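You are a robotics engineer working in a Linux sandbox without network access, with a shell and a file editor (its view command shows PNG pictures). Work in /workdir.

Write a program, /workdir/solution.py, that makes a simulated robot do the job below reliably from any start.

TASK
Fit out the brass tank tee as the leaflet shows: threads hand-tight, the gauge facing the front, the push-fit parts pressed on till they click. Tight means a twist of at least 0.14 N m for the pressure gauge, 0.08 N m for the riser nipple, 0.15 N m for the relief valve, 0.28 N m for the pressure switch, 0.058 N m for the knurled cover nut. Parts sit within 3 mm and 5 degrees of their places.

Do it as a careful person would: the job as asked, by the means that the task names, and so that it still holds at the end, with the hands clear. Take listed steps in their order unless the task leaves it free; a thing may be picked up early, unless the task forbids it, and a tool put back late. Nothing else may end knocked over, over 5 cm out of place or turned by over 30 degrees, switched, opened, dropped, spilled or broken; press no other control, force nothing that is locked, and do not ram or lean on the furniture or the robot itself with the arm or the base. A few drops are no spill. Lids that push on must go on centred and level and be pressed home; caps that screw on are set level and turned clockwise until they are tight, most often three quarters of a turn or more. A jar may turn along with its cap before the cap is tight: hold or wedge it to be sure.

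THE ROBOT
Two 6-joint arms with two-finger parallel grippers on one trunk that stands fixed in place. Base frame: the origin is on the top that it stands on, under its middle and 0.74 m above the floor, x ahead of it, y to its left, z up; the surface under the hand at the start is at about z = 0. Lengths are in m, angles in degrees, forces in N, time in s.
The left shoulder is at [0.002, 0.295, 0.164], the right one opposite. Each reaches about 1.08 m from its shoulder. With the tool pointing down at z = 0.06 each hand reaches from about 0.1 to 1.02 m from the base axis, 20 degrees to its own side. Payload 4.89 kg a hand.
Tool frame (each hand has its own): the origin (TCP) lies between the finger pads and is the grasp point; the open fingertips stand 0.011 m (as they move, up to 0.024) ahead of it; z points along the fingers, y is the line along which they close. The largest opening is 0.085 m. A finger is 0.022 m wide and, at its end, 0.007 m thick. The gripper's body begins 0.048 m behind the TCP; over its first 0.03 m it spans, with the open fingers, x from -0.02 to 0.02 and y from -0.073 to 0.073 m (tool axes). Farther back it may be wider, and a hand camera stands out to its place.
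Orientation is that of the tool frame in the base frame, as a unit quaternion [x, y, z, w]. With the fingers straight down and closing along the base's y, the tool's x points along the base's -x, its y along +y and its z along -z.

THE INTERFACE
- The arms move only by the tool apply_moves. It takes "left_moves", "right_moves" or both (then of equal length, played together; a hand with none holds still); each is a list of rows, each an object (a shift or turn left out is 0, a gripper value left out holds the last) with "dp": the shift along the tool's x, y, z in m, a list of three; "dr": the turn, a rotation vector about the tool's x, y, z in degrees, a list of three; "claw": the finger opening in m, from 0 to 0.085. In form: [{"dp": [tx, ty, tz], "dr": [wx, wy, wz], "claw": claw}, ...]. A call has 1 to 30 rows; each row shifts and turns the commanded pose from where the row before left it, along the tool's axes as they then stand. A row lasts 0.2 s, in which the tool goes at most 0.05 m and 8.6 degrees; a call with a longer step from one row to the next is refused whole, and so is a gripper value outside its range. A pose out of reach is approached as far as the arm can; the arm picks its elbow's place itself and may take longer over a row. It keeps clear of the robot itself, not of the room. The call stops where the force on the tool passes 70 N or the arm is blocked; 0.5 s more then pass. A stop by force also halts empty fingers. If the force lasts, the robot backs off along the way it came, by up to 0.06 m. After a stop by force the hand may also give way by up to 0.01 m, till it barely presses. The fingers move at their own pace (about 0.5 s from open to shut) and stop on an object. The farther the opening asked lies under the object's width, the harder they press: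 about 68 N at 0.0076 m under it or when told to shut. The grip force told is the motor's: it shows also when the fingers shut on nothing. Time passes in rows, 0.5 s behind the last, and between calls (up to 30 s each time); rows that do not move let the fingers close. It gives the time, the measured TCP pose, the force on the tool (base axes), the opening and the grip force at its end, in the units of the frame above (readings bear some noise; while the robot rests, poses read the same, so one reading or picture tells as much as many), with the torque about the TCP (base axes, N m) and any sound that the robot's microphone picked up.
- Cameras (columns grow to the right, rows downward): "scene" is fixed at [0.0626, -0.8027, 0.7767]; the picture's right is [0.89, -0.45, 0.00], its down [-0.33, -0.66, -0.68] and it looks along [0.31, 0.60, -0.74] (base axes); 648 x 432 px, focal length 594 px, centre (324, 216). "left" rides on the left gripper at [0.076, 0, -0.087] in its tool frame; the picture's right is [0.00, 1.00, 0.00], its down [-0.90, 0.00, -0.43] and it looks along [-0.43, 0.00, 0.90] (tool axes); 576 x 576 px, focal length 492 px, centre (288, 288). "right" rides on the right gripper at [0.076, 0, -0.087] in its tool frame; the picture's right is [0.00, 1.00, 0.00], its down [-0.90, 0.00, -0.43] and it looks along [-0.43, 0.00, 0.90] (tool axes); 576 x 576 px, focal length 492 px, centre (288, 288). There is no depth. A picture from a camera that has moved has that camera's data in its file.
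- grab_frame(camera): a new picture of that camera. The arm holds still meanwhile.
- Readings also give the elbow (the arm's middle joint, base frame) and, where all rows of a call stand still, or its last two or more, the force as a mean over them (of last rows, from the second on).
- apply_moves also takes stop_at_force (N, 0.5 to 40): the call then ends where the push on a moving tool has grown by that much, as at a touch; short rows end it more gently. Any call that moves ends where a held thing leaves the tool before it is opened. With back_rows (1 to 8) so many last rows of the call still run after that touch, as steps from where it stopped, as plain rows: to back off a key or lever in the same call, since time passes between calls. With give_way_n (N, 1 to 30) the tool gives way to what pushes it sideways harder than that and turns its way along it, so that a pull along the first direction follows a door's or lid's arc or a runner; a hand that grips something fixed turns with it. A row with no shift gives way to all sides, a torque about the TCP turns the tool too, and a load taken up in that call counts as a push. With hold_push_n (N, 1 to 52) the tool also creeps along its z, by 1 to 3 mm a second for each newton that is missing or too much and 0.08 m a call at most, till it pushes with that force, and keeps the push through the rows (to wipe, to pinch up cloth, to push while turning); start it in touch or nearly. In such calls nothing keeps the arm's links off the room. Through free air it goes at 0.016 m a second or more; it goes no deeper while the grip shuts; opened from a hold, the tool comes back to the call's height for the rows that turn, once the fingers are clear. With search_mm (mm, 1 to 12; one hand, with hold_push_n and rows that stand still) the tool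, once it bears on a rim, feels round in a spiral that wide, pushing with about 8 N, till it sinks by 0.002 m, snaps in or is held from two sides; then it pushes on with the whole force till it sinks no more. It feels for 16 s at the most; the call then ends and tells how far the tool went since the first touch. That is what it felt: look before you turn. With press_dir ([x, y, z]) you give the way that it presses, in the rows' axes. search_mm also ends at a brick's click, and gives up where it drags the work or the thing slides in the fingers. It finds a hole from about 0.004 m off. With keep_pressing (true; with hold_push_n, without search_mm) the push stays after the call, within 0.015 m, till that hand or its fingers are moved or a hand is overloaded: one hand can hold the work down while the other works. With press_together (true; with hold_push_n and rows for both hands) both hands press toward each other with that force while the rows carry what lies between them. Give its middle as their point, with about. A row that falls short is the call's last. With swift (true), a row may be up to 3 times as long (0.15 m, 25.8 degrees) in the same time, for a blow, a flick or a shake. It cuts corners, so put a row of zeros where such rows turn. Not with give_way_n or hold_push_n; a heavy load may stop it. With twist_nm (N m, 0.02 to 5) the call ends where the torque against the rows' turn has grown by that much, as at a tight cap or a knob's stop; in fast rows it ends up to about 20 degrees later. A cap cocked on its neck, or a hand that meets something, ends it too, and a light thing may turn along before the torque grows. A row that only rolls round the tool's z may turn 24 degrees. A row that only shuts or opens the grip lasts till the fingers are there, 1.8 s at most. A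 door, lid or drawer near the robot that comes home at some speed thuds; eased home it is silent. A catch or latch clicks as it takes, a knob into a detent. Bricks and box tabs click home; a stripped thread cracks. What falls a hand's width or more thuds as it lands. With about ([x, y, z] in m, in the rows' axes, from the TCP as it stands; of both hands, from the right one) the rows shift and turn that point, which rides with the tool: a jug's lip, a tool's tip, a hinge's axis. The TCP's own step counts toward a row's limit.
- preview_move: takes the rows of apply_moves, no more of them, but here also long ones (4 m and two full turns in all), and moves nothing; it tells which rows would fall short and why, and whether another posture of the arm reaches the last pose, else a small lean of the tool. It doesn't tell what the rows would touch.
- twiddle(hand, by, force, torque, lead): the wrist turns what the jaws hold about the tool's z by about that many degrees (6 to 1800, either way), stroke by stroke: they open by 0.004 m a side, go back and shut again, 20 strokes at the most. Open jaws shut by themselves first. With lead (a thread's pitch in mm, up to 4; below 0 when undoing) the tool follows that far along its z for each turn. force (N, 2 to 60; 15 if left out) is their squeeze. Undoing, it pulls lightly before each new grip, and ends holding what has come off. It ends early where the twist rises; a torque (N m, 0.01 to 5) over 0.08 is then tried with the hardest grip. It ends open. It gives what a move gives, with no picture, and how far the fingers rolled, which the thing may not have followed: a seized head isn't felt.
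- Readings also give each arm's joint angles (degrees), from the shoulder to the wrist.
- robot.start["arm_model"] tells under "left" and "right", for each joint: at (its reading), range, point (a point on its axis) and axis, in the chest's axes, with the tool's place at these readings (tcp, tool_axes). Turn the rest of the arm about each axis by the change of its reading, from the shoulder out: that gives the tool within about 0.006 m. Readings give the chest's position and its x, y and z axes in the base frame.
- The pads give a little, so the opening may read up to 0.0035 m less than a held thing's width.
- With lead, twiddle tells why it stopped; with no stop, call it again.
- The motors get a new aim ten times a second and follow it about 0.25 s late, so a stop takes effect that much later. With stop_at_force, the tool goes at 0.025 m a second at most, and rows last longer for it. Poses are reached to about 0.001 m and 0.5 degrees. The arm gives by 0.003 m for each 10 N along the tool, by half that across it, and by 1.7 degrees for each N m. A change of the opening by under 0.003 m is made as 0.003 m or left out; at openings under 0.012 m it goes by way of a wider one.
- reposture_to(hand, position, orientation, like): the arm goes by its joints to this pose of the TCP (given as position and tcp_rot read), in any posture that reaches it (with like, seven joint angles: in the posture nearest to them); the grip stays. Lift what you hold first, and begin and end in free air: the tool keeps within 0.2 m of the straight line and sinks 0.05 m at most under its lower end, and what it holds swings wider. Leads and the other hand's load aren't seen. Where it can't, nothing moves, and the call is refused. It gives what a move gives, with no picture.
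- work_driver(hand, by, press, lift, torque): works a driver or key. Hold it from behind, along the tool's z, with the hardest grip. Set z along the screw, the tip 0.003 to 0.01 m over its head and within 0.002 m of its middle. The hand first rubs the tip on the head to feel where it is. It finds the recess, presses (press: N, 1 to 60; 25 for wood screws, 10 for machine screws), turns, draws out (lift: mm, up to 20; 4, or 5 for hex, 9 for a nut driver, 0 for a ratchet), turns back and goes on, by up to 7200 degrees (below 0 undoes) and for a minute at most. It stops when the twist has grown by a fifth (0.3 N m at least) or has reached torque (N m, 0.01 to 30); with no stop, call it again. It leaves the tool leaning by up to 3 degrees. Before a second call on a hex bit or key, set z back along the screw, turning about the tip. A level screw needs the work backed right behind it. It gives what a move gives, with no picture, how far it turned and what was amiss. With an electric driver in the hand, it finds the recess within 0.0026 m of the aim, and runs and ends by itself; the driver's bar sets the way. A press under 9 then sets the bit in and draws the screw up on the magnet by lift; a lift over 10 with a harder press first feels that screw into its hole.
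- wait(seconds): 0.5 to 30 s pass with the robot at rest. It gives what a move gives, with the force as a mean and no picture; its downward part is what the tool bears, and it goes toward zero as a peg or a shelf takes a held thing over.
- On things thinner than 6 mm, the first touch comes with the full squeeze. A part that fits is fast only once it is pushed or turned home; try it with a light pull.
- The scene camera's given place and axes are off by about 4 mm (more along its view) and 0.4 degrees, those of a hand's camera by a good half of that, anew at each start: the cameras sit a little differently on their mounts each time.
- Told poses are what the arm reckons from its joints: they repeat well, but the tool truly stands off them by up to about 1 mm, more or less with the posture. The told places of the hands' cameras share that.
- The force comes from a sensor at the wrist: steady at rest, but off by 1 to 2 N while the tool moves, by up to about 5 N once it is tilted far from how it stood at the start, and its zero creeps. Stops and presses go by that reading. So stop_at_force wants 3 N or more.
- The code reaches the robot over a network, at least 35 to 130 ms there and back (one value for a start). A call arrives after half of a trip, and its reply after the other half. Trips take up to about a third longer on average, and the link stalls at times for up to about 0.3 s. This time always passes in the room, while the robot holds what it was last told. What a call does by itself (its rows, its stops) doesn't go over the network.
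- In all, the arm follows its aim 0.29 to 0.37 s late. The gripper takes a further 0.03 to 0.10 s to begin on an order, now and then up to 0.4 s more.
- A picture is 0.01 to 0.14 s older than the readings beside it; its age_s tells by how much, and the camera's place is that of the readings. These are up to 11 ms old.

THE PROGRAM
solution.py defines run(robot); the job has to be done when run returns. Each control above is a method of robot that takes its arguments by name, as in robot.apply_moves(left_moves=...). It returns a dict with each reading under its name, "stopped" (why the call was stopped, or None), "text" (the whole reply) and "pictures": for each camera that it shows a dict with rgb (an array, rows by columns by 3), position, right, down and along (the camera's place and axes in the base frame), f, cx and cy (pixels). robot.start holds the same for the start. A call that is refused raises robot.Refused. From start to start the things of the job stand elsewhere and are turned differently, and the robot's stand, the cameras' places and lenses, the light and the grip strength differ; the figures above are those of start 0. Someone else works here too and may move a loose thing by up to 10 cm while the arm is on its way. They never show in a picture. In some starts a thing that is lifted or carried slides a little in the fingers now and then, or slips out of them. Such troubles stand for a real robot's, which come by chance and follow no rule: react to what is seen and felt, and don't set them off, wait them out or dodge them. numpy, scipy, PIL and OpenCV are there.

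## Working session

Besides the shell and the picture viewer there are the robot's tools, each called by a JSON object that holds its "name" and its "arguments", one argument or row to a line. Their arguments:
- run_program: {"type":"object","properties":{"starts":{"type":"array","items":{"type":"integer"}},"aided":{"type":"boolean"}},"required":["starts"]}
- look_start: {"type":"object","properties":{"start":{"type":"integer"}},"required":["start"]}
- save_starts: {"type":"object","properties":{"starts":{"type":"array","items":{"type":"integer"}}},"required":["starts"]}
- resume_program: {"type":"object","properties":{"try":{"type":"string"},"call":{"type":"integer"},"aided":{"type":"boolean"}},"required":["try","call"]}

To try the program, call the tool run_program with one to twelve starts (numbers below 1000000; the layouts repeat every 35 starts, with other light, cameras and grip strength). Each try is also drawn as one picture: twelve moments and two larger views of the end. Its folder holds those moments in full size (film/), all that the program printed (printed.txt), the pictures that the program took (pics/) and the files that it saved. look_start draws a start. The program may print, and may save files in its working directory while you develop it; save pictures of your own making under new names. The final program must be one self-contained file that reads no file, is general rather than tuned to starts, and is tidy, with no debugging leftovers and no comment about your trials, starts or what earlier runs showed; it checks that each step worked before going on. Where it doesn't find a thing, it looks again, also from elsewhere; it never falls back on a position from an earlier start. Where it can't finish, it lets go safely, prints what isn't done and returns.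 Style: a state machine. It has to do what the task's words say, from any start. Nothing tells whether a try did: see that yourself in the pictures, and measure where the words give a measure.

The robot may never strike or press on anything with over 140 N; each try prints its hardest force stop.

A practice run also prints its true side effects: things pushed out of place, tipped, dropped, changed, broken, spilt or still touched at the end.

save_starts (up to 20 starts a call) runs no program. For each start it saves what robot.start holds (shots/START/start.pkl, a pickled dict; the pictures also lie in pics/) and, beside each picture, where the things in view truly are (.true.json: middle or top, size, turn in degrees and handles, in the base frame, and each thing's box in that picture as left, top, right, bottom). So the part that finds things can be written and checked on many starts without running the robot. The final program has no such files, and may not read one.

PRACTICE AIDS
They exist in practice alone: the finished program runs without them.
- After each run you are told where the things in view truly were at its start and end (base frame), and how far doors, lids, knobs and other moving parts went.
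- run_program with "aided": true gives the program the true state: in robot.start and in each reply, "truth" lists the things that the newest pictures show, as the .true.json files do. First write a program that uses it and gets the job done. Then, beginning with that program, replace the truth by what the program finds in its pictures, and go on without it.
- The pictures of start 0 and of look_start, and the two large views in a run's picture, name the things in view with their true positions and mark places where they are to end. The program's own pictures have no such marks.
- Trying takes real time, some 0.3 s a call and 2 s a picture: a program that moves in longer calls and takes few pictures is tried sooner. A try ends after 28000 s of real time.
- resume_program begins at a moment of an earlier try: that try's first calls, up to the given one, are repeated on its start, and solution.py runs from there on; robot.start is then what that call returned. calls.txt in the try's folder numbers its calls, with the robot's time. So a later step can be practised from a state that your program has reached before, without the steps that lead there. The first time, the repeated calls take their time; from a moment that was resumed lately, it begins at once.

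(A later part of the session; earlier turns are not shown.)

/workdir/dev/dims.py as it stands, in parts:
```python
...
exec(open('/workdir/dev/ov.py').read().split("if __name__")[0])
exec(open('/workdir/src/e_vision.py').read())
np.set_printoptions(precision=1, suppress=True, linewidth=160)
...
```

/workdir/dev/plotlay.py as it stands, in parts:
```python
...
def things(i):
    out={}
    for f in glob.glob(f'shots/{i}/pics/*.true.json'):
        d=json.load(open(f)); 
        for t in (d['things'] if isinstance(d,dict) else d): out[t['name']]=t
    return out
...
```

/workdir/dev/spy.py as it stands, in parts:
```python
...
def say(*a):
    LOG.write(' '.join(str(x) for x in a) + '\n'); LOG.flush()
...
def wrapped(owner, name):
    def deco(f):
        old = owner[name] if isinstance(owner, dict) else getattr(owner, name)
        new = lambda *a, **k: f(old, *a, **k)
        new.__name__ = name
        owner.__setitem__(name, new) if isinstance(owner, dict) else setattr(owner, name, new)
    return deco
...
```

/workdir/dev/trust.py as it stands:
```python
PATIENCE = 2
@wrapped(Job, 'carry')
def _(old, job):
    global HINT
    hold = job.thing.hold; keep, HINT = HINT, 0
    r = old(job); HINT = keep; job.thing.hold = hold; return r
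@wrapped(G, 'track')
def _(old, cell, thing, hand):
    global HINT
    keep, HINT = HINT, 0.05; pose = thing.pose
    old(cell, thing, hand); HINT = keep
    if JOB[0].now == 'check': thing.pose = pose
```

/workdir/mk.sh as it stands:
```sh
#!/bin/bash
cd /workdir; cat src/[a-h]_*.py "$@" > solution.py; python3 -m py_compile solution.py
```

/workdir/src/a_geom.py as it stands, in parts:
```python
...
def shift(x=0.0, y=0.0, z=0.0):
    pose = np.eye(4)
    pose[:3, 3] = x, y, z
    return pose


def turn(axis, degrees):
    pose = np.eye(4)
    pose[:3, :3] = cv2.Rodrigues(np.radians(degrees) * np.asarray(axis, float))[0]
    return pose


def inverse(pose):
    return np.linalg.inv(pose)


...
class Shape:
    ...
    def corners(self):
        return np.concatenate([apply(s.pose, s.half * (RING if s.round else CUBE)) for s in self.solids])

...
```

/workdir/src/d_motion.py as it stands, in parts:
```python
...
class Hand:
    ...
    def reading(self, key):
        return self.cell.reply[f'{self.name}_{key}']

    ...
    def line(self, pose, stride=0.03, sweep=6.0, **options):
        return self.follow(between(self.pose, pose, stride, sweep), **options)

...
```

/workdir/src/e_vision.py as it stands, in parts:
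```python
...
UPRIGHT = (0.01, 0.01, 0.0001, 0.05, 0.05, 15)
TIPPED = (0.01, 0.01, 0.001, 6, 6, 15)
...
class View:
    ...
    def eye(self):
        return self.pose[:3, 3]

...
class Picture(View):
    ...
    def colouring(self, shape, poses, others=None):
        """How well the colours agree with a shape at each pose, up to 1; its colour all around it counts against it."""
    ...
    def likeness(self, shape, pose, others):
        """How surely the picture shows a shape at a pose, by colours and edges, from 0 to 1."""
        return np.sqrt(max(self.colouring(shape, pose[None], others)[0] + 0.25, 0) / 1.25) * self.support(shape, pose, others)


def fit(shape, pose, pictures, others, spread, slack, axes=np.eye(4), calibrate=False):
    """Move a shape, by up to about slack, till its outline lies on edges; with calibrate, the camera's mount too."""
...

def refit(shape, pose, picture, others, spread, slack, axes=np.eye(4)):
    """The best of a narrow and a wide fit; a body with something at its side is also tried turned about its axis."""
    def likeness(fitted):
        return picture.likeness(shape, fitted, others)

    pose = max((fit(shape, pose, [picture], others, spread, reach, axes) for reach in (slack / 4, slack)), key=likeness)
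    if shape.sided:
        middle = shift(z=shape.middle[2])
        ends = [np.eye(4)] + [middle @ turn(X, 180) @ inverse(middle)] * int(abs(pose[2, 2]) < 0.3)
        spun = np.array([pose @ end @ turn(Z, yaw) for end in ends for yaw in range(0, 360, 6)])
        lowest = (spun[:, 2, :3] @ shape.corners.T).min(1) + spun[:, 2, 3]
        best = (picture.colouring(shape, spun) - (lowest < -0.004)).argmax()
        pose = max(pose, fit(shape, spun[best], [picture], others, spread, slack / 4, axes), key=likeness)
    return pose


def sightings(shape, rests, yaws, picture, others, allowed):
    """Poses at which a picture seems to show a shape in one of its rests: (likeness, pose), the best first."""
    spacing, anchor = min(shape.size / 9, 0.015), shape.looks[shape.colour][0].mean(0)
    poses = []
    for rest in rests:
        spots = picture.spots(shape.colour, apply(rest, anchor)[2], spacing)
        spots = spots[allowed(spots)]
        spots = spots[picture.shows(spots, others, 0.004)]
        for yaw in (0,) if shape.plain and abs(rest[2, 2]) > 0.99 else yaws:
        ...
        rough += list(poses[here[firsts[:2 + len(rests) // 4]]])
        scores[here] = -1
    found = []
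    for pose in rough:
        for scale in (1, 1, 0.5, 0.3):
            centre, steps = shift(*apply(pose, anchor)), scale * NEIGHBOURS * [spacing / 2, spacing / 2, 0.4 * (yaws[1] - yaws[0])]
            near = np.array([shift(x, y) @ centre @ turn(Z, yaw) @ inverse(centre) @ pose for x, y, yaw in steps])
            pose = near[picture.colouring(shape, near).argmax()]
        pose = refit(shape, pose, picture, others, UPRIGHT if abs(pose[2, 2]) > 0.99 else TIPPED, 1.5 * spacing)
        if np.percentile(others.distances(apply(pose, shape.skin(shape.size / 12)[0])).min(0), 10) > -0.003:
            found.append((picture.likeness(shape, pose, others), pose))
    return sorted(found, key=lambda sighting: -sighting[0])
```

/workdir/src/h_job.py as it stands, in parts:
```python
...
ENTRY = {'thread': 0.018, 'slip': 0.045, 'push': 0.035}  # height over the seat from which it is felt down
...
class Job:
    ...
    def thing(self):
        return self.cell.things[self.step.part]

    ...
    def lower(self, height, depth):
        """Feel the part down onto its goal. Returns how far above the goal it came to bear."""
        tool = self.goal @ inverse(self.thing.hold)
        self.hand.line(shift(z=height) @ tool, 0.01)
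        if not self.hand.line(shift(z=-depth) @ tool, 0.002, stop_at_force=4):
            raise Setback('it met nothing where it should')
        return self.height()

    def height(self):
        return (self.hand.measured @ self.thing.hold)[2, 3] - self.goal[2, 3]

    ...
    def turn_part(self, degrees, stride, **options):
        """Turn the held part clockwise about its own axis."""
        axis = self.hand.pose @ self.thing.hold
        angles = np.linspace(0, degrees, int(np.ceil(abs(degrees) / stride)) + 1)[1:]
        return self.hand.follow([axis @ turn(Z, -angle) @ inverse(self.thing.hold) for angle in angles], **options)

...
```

```bash
cd /workdir; for d in runs/021*; do echo $d; grep "SETBACK\|calibrated\|^finish" $d/log.txt | cut -c1-200; tail -2 $d/printed.txt; done; grep -A400 "^pick gauge" runs/021_start1/log.txt | grep -v "^[cfr]" | cut -c1-170 | head -50
```

```text
runs/021_start1
  calibrated left [0.2 0.7 5. ] [ 0.14  0.19 -0.32] [316.3 -49.5   0. ] y0.1 up[ 0. -0.  1.]
  calibrated right [-0.9  2.   0.2] [-0.14 -0.25 -0.02] [316.5 -49.9   0. ] y0.2 up[-0. -0.  1.]
SETBACK pick it has moved true [0.423, 0.24, 0.067] y0 t0 z0.029
SETBACK pick it has moved true [0.423, 0.24, 0.067] y0 t0 z0.029
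finish relief None t=432 real=431
relief valve: it has moved
Not done: relief valve, pressure switch, switch cover, knurled cover nut, ball valve, blue pipe, end cap
runs/021_start21
  calibrated left [-0.3  0.8  0.4] [-0.01 -0.09  0.05] [316.  -49.3  -0. ] y-0.0 up[-0.  0.  1.]
  calibrated right [ 0.9 -1.3 -1.6] [-0.04 -0.02  0.02] [316.4 -50.4  -0. ] y-0.2 up[-0. -0.  1.]
SETBACK look_around the right rack was not found true [0.267, 0.24, 0.067] y0 t0 z0.029
  calibrated left [ 0.3  0.9 -0.1] [ 0.02 -0.17  0.1 ] [316.1 -49.4  -0. ] y-0.1 up[-0.  0.  1.]
  calibrated right [ 0.9 -1.7 -1.5] [-0.05 -0.01  0.04] [316.4 -50.6  -0. ] y-0.2 up[-0.  0.  1.]
SETBACK pick it has moved true [0.423, 0.24, 0.067] y0 t0 z0.029
SETBACK pick it has moved true [0.423, 0.24, 0.067] y0 t0 z0.029
finish relief None t=818 real=777
relief valve: it has moved
Not done: relief valve, pressure switch, switch cover, knurled cover nut, ball valve, blue pipe, end cap
runs/021_start8
  calibrated left [-1.1  0.1  2.5] [ 0.19  0.07 -0.1 ] [ 266. -100.    0.] y0.2 up[0. 0. 1.]
  calibrated right [-0.5  1.2  1. ] [ 0.01 -0.    0.17] [ 266.2 -101.1    0. ] y-0.1 up[-0. -0.  1.]
SETBACK pick it has moved true [0.373, 0.19, 0.067] y0 t0 z0.029
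SETBACK pick it has moved true [0.373, 0.19, 0.067] y0 t0 z0.029
finish relief None t=379 real=360
relief valve: it has moved
Not done: relief valve, pressure switch, switch cover, knurled cover nut, ball valve, blue pipe, end cap
pick gauge right t=176 real=166
    fit 39 L0.42 c0.48 [-0.3  0.4 -0. ] [-0.   0.   0.2] [264.  240.5  29. ] y0.3 up[0. 0. 1.] true [0.266, 0.24, 0.067] y0 t0 z0.029
    fit 40 L0.30 c0.36 [-0.3 -0.1  0. ] [-0.   0.   0.2] [263.7 240.5  29. ] y0.4 up[-0.  0.  1.] true [0.266, 0.24, 0.067] y0 t0 z0.029
    fit 41 L0.13 c-0.04 [-0.5 -0.3 -0.3] [-0.  0. -0.] [316.8  75.8 142. ] y0.5 up[ 0. -0.  1.] true [0.317, 0.075, 0.18] y1 t0 z0.141
    fit 41 L0.22 c0.29 [ 3.6  0.1 -3.3] [1.3 1.1 0.4] [316.4  71.6 145. ] y0.1 up[ 0.02 -0.02  1.  ] true [0.317, 0.075, 0.18] y1 t0 z0.141
insert gauge right t=199 real=185
    . r {'stop_at_force': 4} p[0.3164, 0.0755, 0.1372] r-41.2 F[-0.2, -1.4, 1.0] M0.0 w0.0227 the force on the tool changed by as much 
    . r {'hold_push_n': 8, 'search_mm': 4} p[0.3164, 0.0754, 0.1372] r-41.2 F[-0.1, -0.4, 0.9] M0.02 w0.0227 it sank and bears again, or is held from ['the right tool wen
    . r {'twist_nm': 0.12} p[0.3164, 0.0755, 0.1372] r-44.1 F[0.0, -1.1, 0.0] M-0.02 w0.0227 the torque grew by the amount asked; the 
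tighten gauge right t=211 real=196
    . r {'twist_nm': 0.28} p[0.3154, 0.0751, 0.1363] r166.0 F[-2.5, -3.2, -2.4] M0.03 w0.0227  
    . r {'twist_nm': 0.28} p[0.3162, 0.0746, 0.1359] r166.4 F[0.9, -3.9, 0.1] M0.02 w0.0227  
    . r {'twist_nm': 0.28} p[0.3155, 0.0754, 0.1345] r166.0 F[-2.0, -2.6, 0.6] M0.04 w0.0227  
    . r {'twist_nm': 0.28} p[0.3167, 0.0751, 0.1338] r166.2 F[-0.3, 0.3, -2.0] M-0.02 w0.0227  
    . r {'twist_nm': 0.28} p[0.3154, 0.0753, 0.1332] r165.9 F[-2.4, 3.1, 0.3] M0.03 w0.0227  
    . r {'twist_nm': 0.28} p[0.3162, 0.0755, 0.1328] r88.1 F[-0.1, 0.0, -0.9] M0.02 w0.0227  
    . r {'twist_nm': 0.28} p[0.3165, 0.0753, 0.1326] r139.1 F[-0.2, -0.9, -0.4] M0.0 w0.023 the torque grew by the amount asked; the 
    fit 42 L0.25 c0.07 [-1.3 -0.4  0. ] [-0.  -0.   0.9] [314.7  74.9  72. ] y0.6 up[ 0. -0.  1.] true [0.316, 0.075, 0.11] y0 t0 z0.072
pick nipple right t=290 real=272
    fit 43 L0.50 c0.35 [1.7 0.6 0. ] [-0. -0. -0.] [346.1 240.8   6. ] y0.0 up[ 0. -0.  1.] true [0.346, 0.24, 0.057] y0 t0 z0.006
    fit 44 L0.62 c0.60 [-0.4 -0.5  0. ] [-0. -0. -0.] [345.7 240.3   6. ] y0.0 up[ 0. -0.  1.] true [0.346, 0.24, 0.057] y0 t0 z0.006
    fit 45 L0.72 c0.63 [-0.2 -0.2  0.2] [ 0. -0.  0.] [316.9  -9.9 140.9] y45.5 up[0. 0. 1.] true [0.317, -0.011, 0.192] y46 t0 z0.141
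    fit 45 L0.72 c0.63 [-0.3 -0.2 -0. ] [ 0.  -0.2  0. ] [316.9  -9.7 141.1] y45.5 up[0. 0. 1.] true [0.317, -0.011, 0.192] y46 t0 z0.141
insert nipple right t=311 real=291
    . r {'stop_at_force': 4} p[0.3167, -0.0099, 0.165] r-63.1 F[-1.6, -0.9, -0.9] M-0.01 w0.0134 the force on the tool changed by as much 
    . r {'hold_push_n': 8, 'search_mm': 4} p[0.3169, -0.0147, 0.163] r-62.4 F[-7.0, 4.2, 7.4] M0.02 w0.0131  ['the right tool went since the first touch: [0.0002, -0.0054
    . r {'twist_nm': 0.12} p[0.3174, -0.0149, 0.163] r-72.1 F[-4.5, 2.7, 8.3] M0.0 w0.0131  
    . r {'stop_at_force': 4} p[0.3171, -0.0108, 0.1668] r-63.0 F[0.0, -1.1, 0.4] M0.02 w0.0131 the force on the tool changed by as much 
    . r {'hold_push_n': 8, 'search_mm': 4} p[0.3166, -0.0117, 0.1629] r-62.9 F[0.0, 0.5, 0.2] M0.01 w0.0131 it sank and bears again, or is held from ['the right tool went
    . r {'twist_nm': 0.12} p[0.3167, -0.0116, 0.1629] r-66.5 F[0.1, -0.1, 0.5] M0.01 w0.0131 the torque grew by the amount asked; the 
tighten nipple right t=351 real=341
    . r {'twist_nm': 0.16} p[0.3169, -0.0077, 0.162] r150.5 F[-1.0, 11.1, -4.0] M0.01 w0.0131  
    . r {'twist_nm': 0.16} p[0.3174, -0.008, 0.162] r166.2 F[2.3, 12.6, -5.0] M0.01 w0.0131  
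    . r {'twist_nm': 0.16} p[0.3163, -0.0101, 0.1611] r55.2 F[-2.0, 11.5, 0.6] M0.01 w0.0131  
    . r {'twist_nm': 0.16} p[0.316, -0.0103, 0.1606] r165.5 F[-5.6, 8.2, -0.1] M0.03 w0.0131  
    . r {'twist_nm': 0.16} p[0.3163, -0.01, 0.1596] r55.8 F[-0.1, 8.7, 0.8] M0.01 w0.0131  
    . r {'twist_nm': 0.16} p[0.316, -0.0102, 0.1591] r166.1 F[-1.5, 7.5, 0.2] M0.02 w0.0131  
    . r {'twist_nm': 0.16} p[0.3161, -0.0094, 0.1586] r-29.1 F[-0.7, 6.2, -0.1] M0.03 w0.0131  
    . r {'twist_nm': 0.16} p[0.316, -0.0098, 0.1584] r27.6 F[-0.4, 0.1, 0.1] M-0.15 w0.0131 the torque grew by the amount asked; the 
    fit 46 L0.70 c0.91 [-0.2  0.2  0. ] [-0.  -0.  -0.1] [316.   -9.4  72. ] y38.8 up[ 0. -0.  1.] true [0.316, -0.01, 0.122] y61 t0 z0.072
pick relief left t=418 real=418
    fit 47 L0.49 c0.58 [ 1.7 -0.2  0. ] [   0.     0.  -156.3] [426.  240.1  29. ] y-156.3 up[-0. -0.  1.] true [0.423, 0.24, 0.067] y0 t0 z0.029
SETBACK pick it has moved true [0.423, 0.24, 0.067] y0 t0 z0.029
pick relief left t=425 real=425
    fit 48 L0.26 c-0.02 [-0.2  0.6 -0. ] [ -0.   -0.  173.2] [425.8 240.7  29. ] y16.9 up[ 0. -0.  1.] true [0.423, 0.24, 0.067] y0 t0 z0.029
SETBACK pick it has moved true [0.423, 0.24, 0.067] y0 t0 z0.029
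END {'cover': 'true [0.368, -0.483, 0.026] y16 t0 z0.0', 'gauge': 'true [0.316, 0.075, 0.11] y0 t0 z0.072', 'relief': 'true [0.423, 0.24, 0.067] y0 t0 z0.029', 'nipple': 
```

```bash
cd /workdir; python - <<'E'
s=open('/workdir/src/e_vision.py').read()
i=s.index("def refit("); j=s.index("def sightings(")
s=s[:i]+'''def refit(shape, pose, picture, others, spread, slack, axes=np.eye(4)):
    """The better of a narrow and a wide fit."""
    fits = [fit(shape, pose, [picture], others, spread, reach, axes) for reach in (slack / 4, slack)]
    return max(fits, key=lambda fitted: picture.likeness(shape, fitted, others))


def spun(shape, pose, picture, others, spread):
    """A sided shape turned about its axis, and end for end if it lies, to where it fits best."""
    middle = shift(z=shape.middle[2])
    ends = [np.eye(4)] + [middle @ turn(X, 180) @ inverse(middle)] * int(abs(pose[2, 2]) < 0.3)
    poses = np.array([pose @ end @ turn(Z, yaw) for end in ends for yaw in range(0, 360, 6)])
    lowest = (poses[:, 2, :3] @ shape.corners.T).min(1) + poses[:, 2, 3]
    best = (picture.colouring(shape, poses) - (lowest < -0.004)).argmax()
    return max(pose, fit(shape, poses[best], [picture], others, spread, 0.003), key=lambda p: picture.likeness(shape, p, others))


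'''+s[j:]
s=s.replace("""        pose = refit(shape, pose, picture, others, UPRIGHT if abs(pose[2, 2]) > 0.99 else TIPPED, 1.5 * spacing)
""","""        spread = UPRIGHT if abs(pose[2, 2]) > 0.99 else TIPPED
        pose = refit(shape, pose, picture, others, spread, 1.5 * spacing)
        pose = spun(shape, pose, picture, others, spread) if shape.sided else pose
""")
open('/workdir/src/e_vision.py','w').write(s)
E
cat > dev/capture.py <<'E'
@wrapped(Job, 'insert')
def _(old, job):
    hand, step = job.hand, job.step; goal = job.goal; hand.clicked = False
    way = (goal @ job.grip)[:3, int(job.cell.things['tee'].pose[0, 3] > 0.29)]
    def note(tag):
        p = hand.measured @ job.thing.hold; say('  CAP', step.part, tag, ((p[:3, 3] - goal[:3, 3]) * 1000).round(1), 'way', way[:2].round(1), hand.reading('ft_force'))
    for off in (2.4, 1.8, 1.3, 0.8, 0.0, 0, 0) if step.joint == 'thread' else (3.2, 2.4, 1.6, 0.8, 0, 0):
        job.goal = shift(*way * off / 1000) @ goal
        job.lower(ENTRY[step.joint] - 0.005, 0.012); note(f'{off} touch'); job.goal = goal
        hand.line(shift(z=-0.03) @ hand.pose, 0.002, stop_at_force=12); note(f'{off} push')
        if step.joint == 'thread':
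            if job.height() < 0.0057 and job.turn_part(-8, 1, twist_nm=0.12): return job.tighten
        elif job.height() < 0.005: return job.press if step.joint == 'push' else job.release
        if hand.line(shift(z=0.008) @ hand.pose, 0.003, stop_at_force=15): say('  CAP fast'); return job.tighten
    return old(job)
E
./mk.sh dev/spy.py dev/trust.py dev/capture.py; grep -B3 -A25 "see rack" runs/021_start21/log.txt | grep "rack" | head -20
```

```text
    see rack 14 ['0.46 [343 240]'] 0.5s
    see rack 15 ['0.48 [344 240]'] 0.5s
  located left rack 15 [344.2 239.9   0. ] y-0.0 up[0. 0. 1.] 
    see rack 13 ['0.59 [ 348 -342]'] 0.3s
    see rack 16 ['0.21 [ 343 -353]'] 0.5s
    see rack 17 ['0.44 [ 346 -339]'] 0.3s
    see rack 18 ['0.21 [ 343 -357]'] 0.5s
    see rack 22 ['0.23 [ 339 -294]'] 0.5s
    see rack 25 ['0.21 [ 352 -366]', '0.20 [ 338 -350]'] 0.5s
    see rack 27 ['0.47 [ 344 -338]'] 0.6s
    see rack 28 ['0.49 [ 344 -337]', '0.33 [ 347 -339]', '0.21 [ 370 -255]'] 1.0s
    see rack 29 ['0.34 [ 345 -311]'] 0.7s
    see rack 30 ['0.21 [ 347 -347]'] 0.6s
    see rack 32 ['0.51 [ 344 -338]', '0.18 [-84 -71]'] 0.8s
    see rack 35 ['0.30 [ 340 -357]', '0.24 [ 362 -287]'] 1.0s
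    see rack 36 ['0.41 [ 344 -338]'] 0.5s
    see rack 37 ['0.31 [ 346 -343]'] 0.5s
    see rack 38 ['0.23 [ 347 -342]'] 0.5s
    see rack 39 ['0.30 [ 345 -346]'] 0.5s
    see rack 41 ['0.33 [ 345 -311]', '0.18 [ 327 -324]', '0.16 [ 362 -380]'] 1.0s
```

{"name": "run_program", "arguments": {
  "starts": [1,8],
  "aided": true
}}

```text
start 1: the program ran to its end; ended at 895 s after 399 calls; force stops 0; side effects: none; picture: runs/022_start1/film.png
truly, at the start (base frame, m): switch cover middle [0.368, -0.483, 0.026], turned -74.0 degrees; pressure gauge middle [0.266, 0.24, 0.067], turned -90.0 degrees; relief valve middle [0.423, 0.24, 0.067], turned -90.0 degrees; riser nipple middle [0.346, 0.24, 0.057], turned -90.0 degrees; pressure switch middle [0.296, -0.34, 0.064], turned -90.0 degrees; knurled cover nut middle [0.438, -0.264, 0.008], turned -61.0 degrees; push-fit ball valve middle [0.547, 0.218, 0.019], turned -117.0 degrees; blue pipe stub middle [0.411, -0.34, 0.061], turned -90.0 degrees; push-fit end cap middle [0.422, 0.009, 0.016], turned 33.0 degrees; leaflet middle [0.578, -0.143, 0.133], turned -92.0 degrees
truly, at the end (base frame, m): switch cover middle [0.368, -0.483, 0.026], turned -74.0 degrees; pressure gauge middle [0.266, 0.24, 0.067], turned -90.0 degrees; relief valve middle [0.423, 0.24, 0.067], turned -90.0 degrees; riser nipple middle [0.346, 0.24, 0.057], turned -90.0 degrees; pressure switch middle [0.296, -0.34, 0.064], turned -90.0 degrees; knurled cover nut middle [0.438, -0.264, 0.008], turned -61.0 degrees; push-fit ball valve middle [0.547, 0.218, 0.019], turned -117.0 degrees; blue pipe stub middle [0.411, -0.34, 0.061], turned -90.0 degrees; push-fit end cap middle [0.422, 0.009, 0.016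], turned 33.0 degrees; leaflet middle [0.578, -0.143, 0.133], turned -92.0 degrees
pressure gauge: the right rack was not found
pressure gauge: the right rack was not found
Not done: pressure gauge, riser nipple, relief valve, pressure switch, switch cover, knurled cover nut, ball valve, blue pipe, end cap

start 8: the program ran to its end; ended at 977 s after 440 calls; force stops 0; side effects: none; picture: runs/022_start8/film.png
truly, at the start (base frame, m): switch cover middle [0.389, -0.226, 0.026], turned 63.0 degrees; pressure gauge middle [0.217, 0.19, 0.067], turned -90.0 degrees; relief valve middle [0.373, 0.19, 0.067], turned -90.0 degrees; riser nipple middle [0.296, 0.19, 0.057], turned -90.0 degrees; pressure switch middle [0.246, -0.39, 0.064], turned -90.0 degrees; knurled cover nut middle [0.237, -0.466, 0.008], turned -122.0 degrees; push-fit ball valve middle [0.435, 0.234, 0.019], turned -90.0 degrees; blue pipe stub middle [0.361, -0.39, 0.061], turned -90.0 degrees; push-fit end cap middle [0.327, 0.309, 0.016], turned 97.0 degrees; leaflet middle [0.569, -0.19, 0.133], turned -85.0 degrees
truly, at the end (base frame, m): switch cover middle [0.266, -0.06, 0.218], turned 86.0 degrees; pressure gauge middle [0.267, 0.025, 0.11], turned -89.0 degrees; relief valve middle [0.263, -0.145, 0.109], turned -90.0 degrees; riser nipple middle [0.266, -0.06, 0.122], turned -45.0 degrees; pressure switch middle [0.266, -0.06, 0.208], turned -94.0 degrees; knurled cover nut middle [0.266, -0.06, 0.254], turned -51.0 degrees; push-fit ball valve middle [0.435, 0.234, 0.019], turned -90.0 degrees; blue pipe stub middle [0.361, -0.39, 0.061], turned -90.0 degrees; leaflet middle [0.569, -0.19, 0.133], turned -85.0 degrees
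knurled cover nut: it did not come tight
knurled cover nut: the nut is no longer where it was
Not done: knurled cover nut, ball valve, blue pipe, end cap
```

```bash
cd /workdir; for d in runs/022*; do echo $d; grep "SETBACK\|^finish\|CAP" $d/log.txt | cut -c1-110 | sed 's/  CAP //; s/ way.*//' | paste -sd'|' | sed 's/  */ /g; s/|\([a-z]* [23]\.[24] touch\)/\n\1/g'; done
```

```text
runs/022_start1
SETBACK look_around the right rack was not found true [0.266, 0.24, 0.067] y0 t0 z0.029|SETBACK look_around the right rack was not found true [0.266, 0.24, 0.067] y0 t0 z0.029|finish gauge None t=894 real=855
runs/022_start8
gauge 2.4 touch [ 0.5 -1.6 7.3]|gauge 2.4 push [ 0.7 -1.2 7.3]|gauge 1.8 touch [-0.5 -2.2 7.3]|gauge 1.8 push [-0.4 -2.1 7.3]|gauge 1.3 touch [ 0. -1.4 7.3]|gauge 1.3 push [ 0.1 -1.5 7.3]|gauge 0.8 touch [ 0.2 -1.3 7.1]|gauge 0.8 push [ 0.2 -1. 7.1]|gauge 0.0 touch [0.7 1.7 3.2]|gauge 0.0 push [0.7 1.7 3.2]
nipple 2.4 touch [ 0.7 -2.3 7.2]|nipple 2.4 push [ 0.1 -0.9 4.4]
relief 2.4 touch [-2.9 0.2 8.5]|relief 2.4 push [-2.8 -0. 8.4]|relief 1.8 touch [-1.1 0.7 8.1]|relief 1.8 push [-1.4 0.2 6.1]|relief 1.3 touch [-1.1 0.8 6.2]|relief 1.3 push [-1.1 0.9 6.2]|relief 0.8 touch [-0.9 1.3 7.2]|relief 0.8 push [-0.9 1.5 7.2]|relief 0.0 touch [ 0.4 -2.2 10.2]|relief 0.0 push [ 0.5 -2.3 10. ]|relief 0 touch [-1.2 1.3 7.7]|relief 0 push [-1.2 1.3 7.7]|relief 0 touch [ 0.8 -1.1 10.8]|relief 0 push [ 0.8 -1.1 10.5]
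switch 2.4 touch [0.2 1. 8.4]|switch 2.4 push [ 0. -0. 5.4]
cover 3.2 touch [0.5 2.7 5. ]|cover 3.2 push [0.6 2.5 5. ]
nut 2.4 touch [ 1.1 -1.7 5. ]|nut 2.4 push [ 1.4 -1.6 5. ]|nut 1.8 touch [ 0.5 -2.1 4.9]|nut 1.8 push [ 0.6 -1.8 4.7]|nut 1.3 touch [ 0.7 -1.4 4.1]|nut 1.3 push [ 0.7 -0.6 1.3]|nut 0.8 touch [ 0.9 -1.2 1.5]|nut 0.8 push [ 0.9 -1.3 1.5]|SETBACK tighten it did not come tight true [0.266, -0.06, 0.254] y39 t0 z0.246|SETBACK pick the nut is no longer where it was true [0.266, -0.06, 0.254] y39 t0 z0.246|finish nut None t=977 real=994
```

```bash
cd /workdir; ls; wc -l src/*.py dev/*.py; cat mk.sh; cat src/a_geom.py src/b_parts.py
```

```text
__pycache__
dev
last.sh
lg.sh
mk.sh
pics
runs
shots
solution.py
src
start0
viz
   230 src/a_geom.py
    81 src/b_parts.py
    92 src/c_arm.py
   230 src/d_motion.py
   239 src/e_vision.py
    85 src/f_plan.py
   133 src/g_find.py
   258 src/h_job.py
    56 dev/aid.py
    49 dev/ba.py
    15 dev/capture.py
    36 dev/circ.py
    31 dev/col.py
    38 dev/det.py
    46 dev/dims.py
    19 dev/e1.py
    54 dev/e2.py
    21 dev/e3.py
    11 dev/e4.py
    30 dev/e5.py
    25 dev/e6.py
    18 dev/e7.py
    27 dev/e8.py
    39 dev/fake.py
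    17 dev/g1.py
   106 dev/lib0.py
    41 dev/m1.py
    78 dev/m2.py
    74 dev/m3.py
    27 dev/meas.py
    19 dev/mont.py
    15 dev/off.py
    42 dev/off2.py
    18 dev/ov.py
    14 dev/plotlay.py
    17 dev/show.py
    72 dev/spy.py
    27 dev/tab.py
    12 dev/trust.py
  2442 total
#!/bin/bash
cd /workdir; cat src/[a-h]_*.py "$@" > solution.py; python3 -m py_compile solution.py
from collections import Counter
from contextlib import suppress
from dataclasses import dataclass
from functools import cache, cached_property
from itertools import chain, islice, product

import cv2
import numpy as np
from scipy.spatial import ConvexHull
from scipy.spatial.transform import Rotation


# ---------------------------------------------------------------- poses and solids

X, Y, Z = np.eye(3)
DOWN = np.diag([-1.0, 1.0, -1.0, 1.0])
CUBE = np.array(list(product((-1, 1), repeat=3)))
NEIGHBOURS = np.array(list(product((0, -1, 1), repeat=3)))
BEARINGS = np.array([(np.sqrt(1 - z * z) * np.cos(2.4 * k), np.sqrt(1 - z * z) * np.sin(2.4 * k), z) for k, z in enumerate(np.linspace(-1, 1, 200))])
RING = np.array([(np.cos(a), np.sin(a), end) for a in np.radians(range(0, 360, 15)) for end in (-1, 1)])


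class Setback(Exception):
    """A step did not work; the state machine decides what to try next."""


def shift(x=0.0, y=0.0, z=0.0):
    pose = np.eye(4)
    pose[:3, 3] = x, y, z
    return pose


def turn(axis, degrees):
    pose = np.eye(4)
    pose[:3, :3] = cv2.Rodrigues(np.radians(degrees) * np.asarray(axis, float))[0]
    return pose


def inverse(pose):
    return np.linalg.inv(pose)


def apply(pose, points):
    return np.asarray(points) @ pose[:3, :3].T + pose[:3, 3]


def unit(vectors):
    return vectors / np.maximum(np.linalg.norm(vectors, axis=-1, keepdims=True), 1e-12)


def rotation_vector(pose):
    return Rotation.from_matrix(pose[:3, :3]).as_rotvec(degrees=True)


def nudge(step):
    """A shift by step[:3] and a turn by step[3:] degrees."""
    return shift(*step[:3]) @ turn(step[3:], 1)


def deviation(pose, other):
    """The step that takes one pose to the other, in the axes of the first."""
    way = inverse(pose) @ other
    return np.r_[way[:3, 3], rotation_vector(way)]


def heading(pose):
    """Turn of a pose about the vertical, in degrees."""
    return np.degrees(np.arctan2(-pose[0, 1], pose[1, 1]))


def wrap(degrees, period=360.0):
    return (degrees + period / 2) % period - period / 2


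def between(start, end, stride, sweep):
    """Poses along the straight way from start (left out) to end."""
    way, spin = end[:3, 3] - start[:3, 3], rotation_vector(inverse(start) @ end)
    count = max(1, int(np.ceil(max(np.linalg.norm(way) / stride, np.linalg.norm(spin) / sweep))))
    return np.array([shift(*way * k) @ start @ turn(spin, k) for k in np.arange(1, count + 1) / count])


@dataclass(frozen=True)
class Solid:
    """A box, or a cylinder about its own z. Only sharp solids give edges to fit."""
    colour: str
    round: bool
    pose: np.ndarray
    half: np.ndarray
    sharp: bool = True


def block(colour, xs, ys, zs, sharp=True):
    """A box from its spans in mm; a single number is a centred length."""
    spans = np.array([s if isinstance(s, tuple) else (-s / 2, s / 2) for s in (xs, ys, zs)]) / 1000
    return Solid(colour, False, shift(*spans.mean(1)), np.ptp(spans, axis=1) / 2, sharp)


def drum(colour, width, span, axis='z', at=(0, 0, 0), sharp=True):
    """A cylinder from its diameter and its span along an axis, in mm."""
    lying = {'x': turn(Y, 90), 'y': turn(X, -90), 'z': np.eye(4)}[axis]
    pose = shift(*np.divide(at, 1000)) @ lying @ shift(z=sum(span) / 2000)
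    return Solid(colour, True, pose, np.array([width, width, span[1] - span[0]]) / 2000, sharp)


class Shape:
    """Solids in one frame, with distance and line-of-sight queries.

    It is looked for by its colour. A sided shape is a round body with something at its side.
    """

    def __init__(self, solids, colour=None, sided=False):
        self.solids = list(solids)
        self.colour, self.sided = colour or self.solids[0].colour, sided
        self.inward = np.array([inverse(s.pose) for s in self.solids])
        self.half = np.array([s.half for s in self.solids])
        self.round = np.array([s.round for s in self.solids])
        self.plain = self.round.all() and np.allclose(self.inward[:, :2, 2:], 0)

    def placed(self, pose):
        return [Solid(s.colour, s.round, pose @ s.pose, s.half, s.sharp) for s in self.solids]

    def local(self, points):
        return points @ self.inward[:, :3, :3].transpose(0, 2, 1) + self.inward[:, None, :3, 3]

    def distances(self, points):
        """Signed distance from every solid (rows) to every point (columns)."""
        local = np.abs(self.local(points))
        local[self.round, :, :2] = np.linalg.norm(local[self.round, :, :2], axis=2, keepdims=True) * [1, 0]
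        beyond = local - self.half[:, None]
        return np.linalg.norm(np.maximum(beyond, 0), axis=2) + np.minimum(beyond.max(2), 0)

    def hits(self, eye, rays, shrink=0.0):
        """Where each ray enters each solid, in ray lengths; inf where it misses."""
        start = self.local(eye[None])
        way = rays @ self.inward[:, :3, :3].transpose(0, 2, 1) + 1e-12
        half = np.maximum(self.half - shrink, 1e-6)[:, None]
        enter, leave = (-np.sign(way) * half - start) / way, (np.sign(way) * half - start) / way
        start, way, radius = start[self.round, :, :2], way[self.round, :, :2], half[self.round, :, 0]
        a, b, c = (way ** 2).sum(2), (start * way).sum(2), (start ** 2).sum(2) - radius ** 2
        square = b * b - a * c
        root = np.where(square > 0, np.sqrt(np.abs(square)), -1.0)
        enter[self.round, :, 0], leave[self.round, :, 0] = (-b - root) / a, (-b + root) / a
        enter, leave = enter.max(2), leave.min(2)
        return np.where((enter < leave) & (leave > 0), enter, np.inf)

    def in_sight(self, eye, points, shrink=0.0004):
        return self.hits(eye, points - eye, shrink).min(0) > 1

    def outline(self, eye, spacing):
        """Points and directions along the edges and silhouettes that are in sight from eye."""
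        points, ways = [], []
        for solid, seen_from in zip(self.solids, self.local(eye[None])[:, 0]):
            if not solid.sharp:
                continue
            half = solid.half
            if solid.round:
                angle = np.linspace(0, 2 * np.pi, max(12, int(2 * np.pi * half[0] / spacing)), endpoint=False)
                rim = np.c_[np.cos(angle), np.sin(angle), 0 * angle]
                pieces = [(rim * half + end * half * Z, np.cross(Z, rim)) for end in (-1, 1)]
                spread = np.arccos(min(1.0, half[0] / max(np.hypot(*seen_from[:2]), 1e-9)))
                flanks = np.arctan2(seen_from[1], seen_from[0]) + np.array([-spread, spread])
                lines = [(np.cos(a) * X + np.sin(a) * Y, 2) for a in flanks]
            else:
                pieces = []
                lines = [(np.roll([0, a, b], k), k) for k in range(3) for a, b in product((-1, 1), repeat=2)]
            for middle, k in lines:
                count = int(2 * half[k] / spacing)
                spots = (2 * np.arange(count)[:, None] + 1 - count) / max(count, 1) * np.eye(3)[k]
                pieces.append(((middle + spots) * half, np.tile(np.eye(3)[k], (count, 1))))
            points += [apply(solid.pose, p) for p, _ in pieces]
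            ways += [w @ solid.pose[:3, :3].T for _, w in pieces]
        points, ways = np.concatenate(points), np.concatenate(ways)
        seen = self.in_sight(eye, points)
        return points[seen], ways[seen]

    @cache
    def skin(self, spacing):
        """Points all over the outer surface, with their normals and the index of their solid."""
        points, normals, owners = [], [], []
        for index, solid in enumerate(self.solids):
            ticks = [np.linspace(-1, 1, 2 * max(1, round(2 * h / spacing)) + 1)[1::2] for h in solid.half]
            for k, end in product(range(3), (-1.0, 1.0)):
                face = np.array(list(product(*ticks[:k], [end], *ticks[k + 1:])))
                normal = np.tile(end * np.eye(3)[k], (len(face), 1))
                if solid.round and k < 2:
                    normal = unit(face * [1, 1, 0])
                    face = normal + face * Z
                keep = (np.hypot(*face[:, :2].T) < 1.001) | (not solid.round)
                points.append(apply(solid.pose, face[keep] * solid.half))
                normals.append(normal[keep] @ solid.pose[:3, :3].T)
                owners += [index] * keep.sum()
        points, normals = np.concatenate(points), np.concatenate(normals)
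        outer = self.distances(points + 0.0002 * normals).min(0) > 0
        return points[outer], normals[outer], np.array(owners)[outer]

    @cached_property
    def middle(self):
        return self.skin(self.size / 20)[0].mean(0)

    @cached_property
    def size(self):
        return np.linalg.norm(np.ptp(self.corners, axis=0))

    @cached_property
    def corners(self):
        return np.concatenate([apply(s.pose, s.half * (RING if s.round else CUBE)) for s in self.solids])

    @cached_property
    def rests(self):
        """The poses in which it can stand or lie on a flat top at the origin, upright first."""
        planes = ConvexHull(self.corners).equations
        heights = -planes @ np.r_[self.middle, 1]
        feet = self.middle + heights[:, None] * planes[:, :3]
        steady = (feet @ planes[:, :3].T + planes[:, 3]).max(1) < 0.0002
        rests = [np.eye(4)]
        for plane in planes[steady][np.argsort(heights[steady])]:
            up = -plane[:3]
            if all(abs(up[2] - rest[2, 2]) > 0.2 if self.plain else up @ rest[2, :3] < 0.9 for rest in rests):
                tip = turn(Y, -np.degrees(np.arccos(np.clip(up[2], -1, 1)))) @ turn(Z, -np.degrees(np.arctan2(up[1], up[0])))
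                rests.append(shift(z=-plane[3]) @ tip)
        return rests

    @cached_property
    def looks(self):
        """For each colour: points of the surface, their normals, and how fully they show from each of the BEARINGS."""
        points, normals, owners = self.skin(self.size / 12)
        colours = np.array([solid.colour for solid in self.solids])[owners]
        eyes = self.middle + 4 * self.size * BEARINGS
        shown = np.maximum(BEARINGS @ normals.T, 0) * [self.in_sight(eye, points) for eye in eyes]
        return {str(c): (points[colours == c], normals[colours == c], shown[:, colours == c]) for c in np.unique(colours)}


# ---------------------------------------------------------------- what the kit looks like (mm)

def screws(top, *places):
    return [drum('grey', 7.3, (top - 1, top + 0.5), at=(x, y, 0)) for x, y in places]


def port(y, bore, boss):
    return [drum('brass', boss, (55, 78.4), at=(0, y, 0)), drum('dark', bore, (77.9, 78.5), at=(0, y, 0))]


def clamp(y):
    return [drum('grey', 38.5, (y - 8, y + 8), 'y', (0, 0, 49.5)), block('grey', 67, (y - 8, y + 8), (46, 52))]


SHAPES = {
    'tee': Shape([
        block('wood', 90, 380, (0, 15)), *screws(15, *product((-30, 30), (-175, 175))),
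        drum('brass', 33, (-170, 170), 'y', (0, 0, 49)), *clamp(82.5), *clamp(-85),
        drum('brass', 44, (160, 180), 'y', (0, 0, 49), sharp=False), drum('brass', 38, (-180, -160), 'y', (0, 0, 49), sharp=False),
        *port(125, 14, 25.5), *port(40, 14, 25.5), *port(-45, 21.6, 33), drum('brass', 31, (55, 78.4), at=(0, -125, 0)),
        drum('copper', 22.2, (78, 107), at=(0, -125, 0)), drum('shade', 20.2, (106.5, 107.1), at=(0, -125, 0))], 'brass'),
    'left rack': Shape([block('wood', 250, 70, (0, 38)), *screws(38, (-116, 26), (116, -26))]),
    'right rack': Shape([block('wood', 225, 93, (0, 35.5)), *screws(35.2, (-103.4, 37.3), (103.4, -37.3))]),
    'leaflet': Shape([
        *Shape([block('grey', (0, 3), 420, (0, 297))]).placed(shift(-0.0965) @ turn(Y, 27)),
        block('grey', (-25, 96), 400, (0, 130), sharp=False)]),
    'gauge': Shape([
        drum('grey', 52.6, (-7, 11), 'x', (0, 0, 48.6)), drum('dark', 55.5, (-12, -7), 'x', (0, 0, 48.6)),
        block('brass', 14, 14, (11, 25)), drum('brass', 13, (0, 11))]),
    'nipple': Shape([drum('brass', 13.5, (0, 102))]),
    'relief': Shape([
        drum('brass', 21, (0, 9)), drum('brass', 30, (9, 17), sharp=False), drum('brass', 27, (17, 55)),
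        drum('brass', 26.5, (55, 74)), drum('red', 23, (74, 75)), drum('brass', 22, (-22, 0), 'x', (0, 0, 36))], sided=True),
    'switch': Shape([
        drum('grey', 20, (0, 16)), block('grey', 56, 86, (16, 23)), block('dark', 46.5, 76, (23, 39)), block('grey', 30, 51, (39, 48)),
        drum('dark', 13.5, (48, 69)), drum('grey', 16, (69, 71)), drum('grey', 4.6, (71, 88))]),
    'cover': Shape([block('grey', 56, 86, (0, 52)), drum('dark', 7, (51.6, 52.1))]),
    'nut': Shape([drum('brass', 16, (0, 14.3)), drum('brass', 12.8, (14, 16))]),
    'valve': Shape([
        drum('grey', 30.6, (0, 4)), drum('brass', 34.4, (4, 78)), drum('blue', 30.6, (78, 82)),
        drum('brass', 11.5, (-29, 0), 'x', (0, 0, 41)), block('red', (-35, -29), 47, (35.3, 46.7))], 'brass', sided=True),
    'pipe': Shape([drum('blue', 22.2, (0, 110))]),
    'cap': Shape([drum('grey', 30, (0, 4)), drum('brass', 34.4, (4, 21)), drum('brass', 31, (21, 30))], 'brass'),
}
# For each rack: the colour that gives it away, and where the feet of its parts stand in it.
RACKS = {
    'left rack': ('red', {'gauge': shift(-0.08, 0, 0.029), 'nipple': shift(0, 0, 0.006), 'relief': shift(0.08, 0, 0.029)}),
    'right rack': ('blue', {'switch': shift(-0.0502, 0, 0.02), 'pipe': shift(0.0645, 0, 0.006)}),
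}
BENCH = np.array([(-0.35, -0.68), (0.49, 0.68)])  # its corners, from the tee


@dataclass(frozen=True)
class Step:
    """How one part is held and fitted. Its frame stands at its foot, turned as it is to end."""
    part: str
    title: str
    joint: str          # 'thread', 'push' or 'slip'
    base: str           # what it goes onto
    seat: tuple         # its foot when home, in the frame of the base
    width: float        # between the pads
    hold: float         # height of the TCP over its foot while it is fitted
    jaws: tuple         # headings of the tool in which it can be held; empty for a round part
    repeat: int         # the turn after which it looks the same; 0 for any
    twist: float = 0.0  # the least torque that counts as tight
    turns: int = 3      # the length of its thread


STEPS = [
    Step('gauge', 'pressure gauge', 'thread', 'tee', (0, 0.125, 0.072), 0.0228, 0.061, (90, 270), 360, 0.14),
    Step('nipple', 'riser nipple', 'thread', 'tee', (0, 0.04, 0.072), 0.0133, 0.088, (), 0, 0.08),
    Step('relief', 'relief valve', 'thread', 'tee', (0, -0.045, 0.072), 0.0248, 0.079, (0, 60, 120, 180, 240, 300), 360, 0.15),
    Step('switch', 'pressure switch', 'thread', 'tee', (0, 0.04, 0.164), 0.046, 0.049, (90, 270), 180, 0.28),
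    Step('cover', 'switch cover', 'slip', 'switch', (0, 0, 0.028), 0.056, 0.045, (90, 270), 180),
    Step('nut', 'knurled cover nut', 'thread', 'switch', (0, 0, 0.083), 0.016, 0.026, (), 0, 0.058, 2),
    Step('valve', 'ball valve', 'push', 'tee', (0, -0.125, 0.083), 0.034, 0.076, (), 360),
    Step('pipe', 'blue pipe', 'push', 'valve', (0, 0, 0.057), 0.022, 0.098, (), 0),
    Step('cap', 'end cap', 'push', 'pipe', (0, 0, 0.085), 0.034, 0.027, (), 0),
]
```

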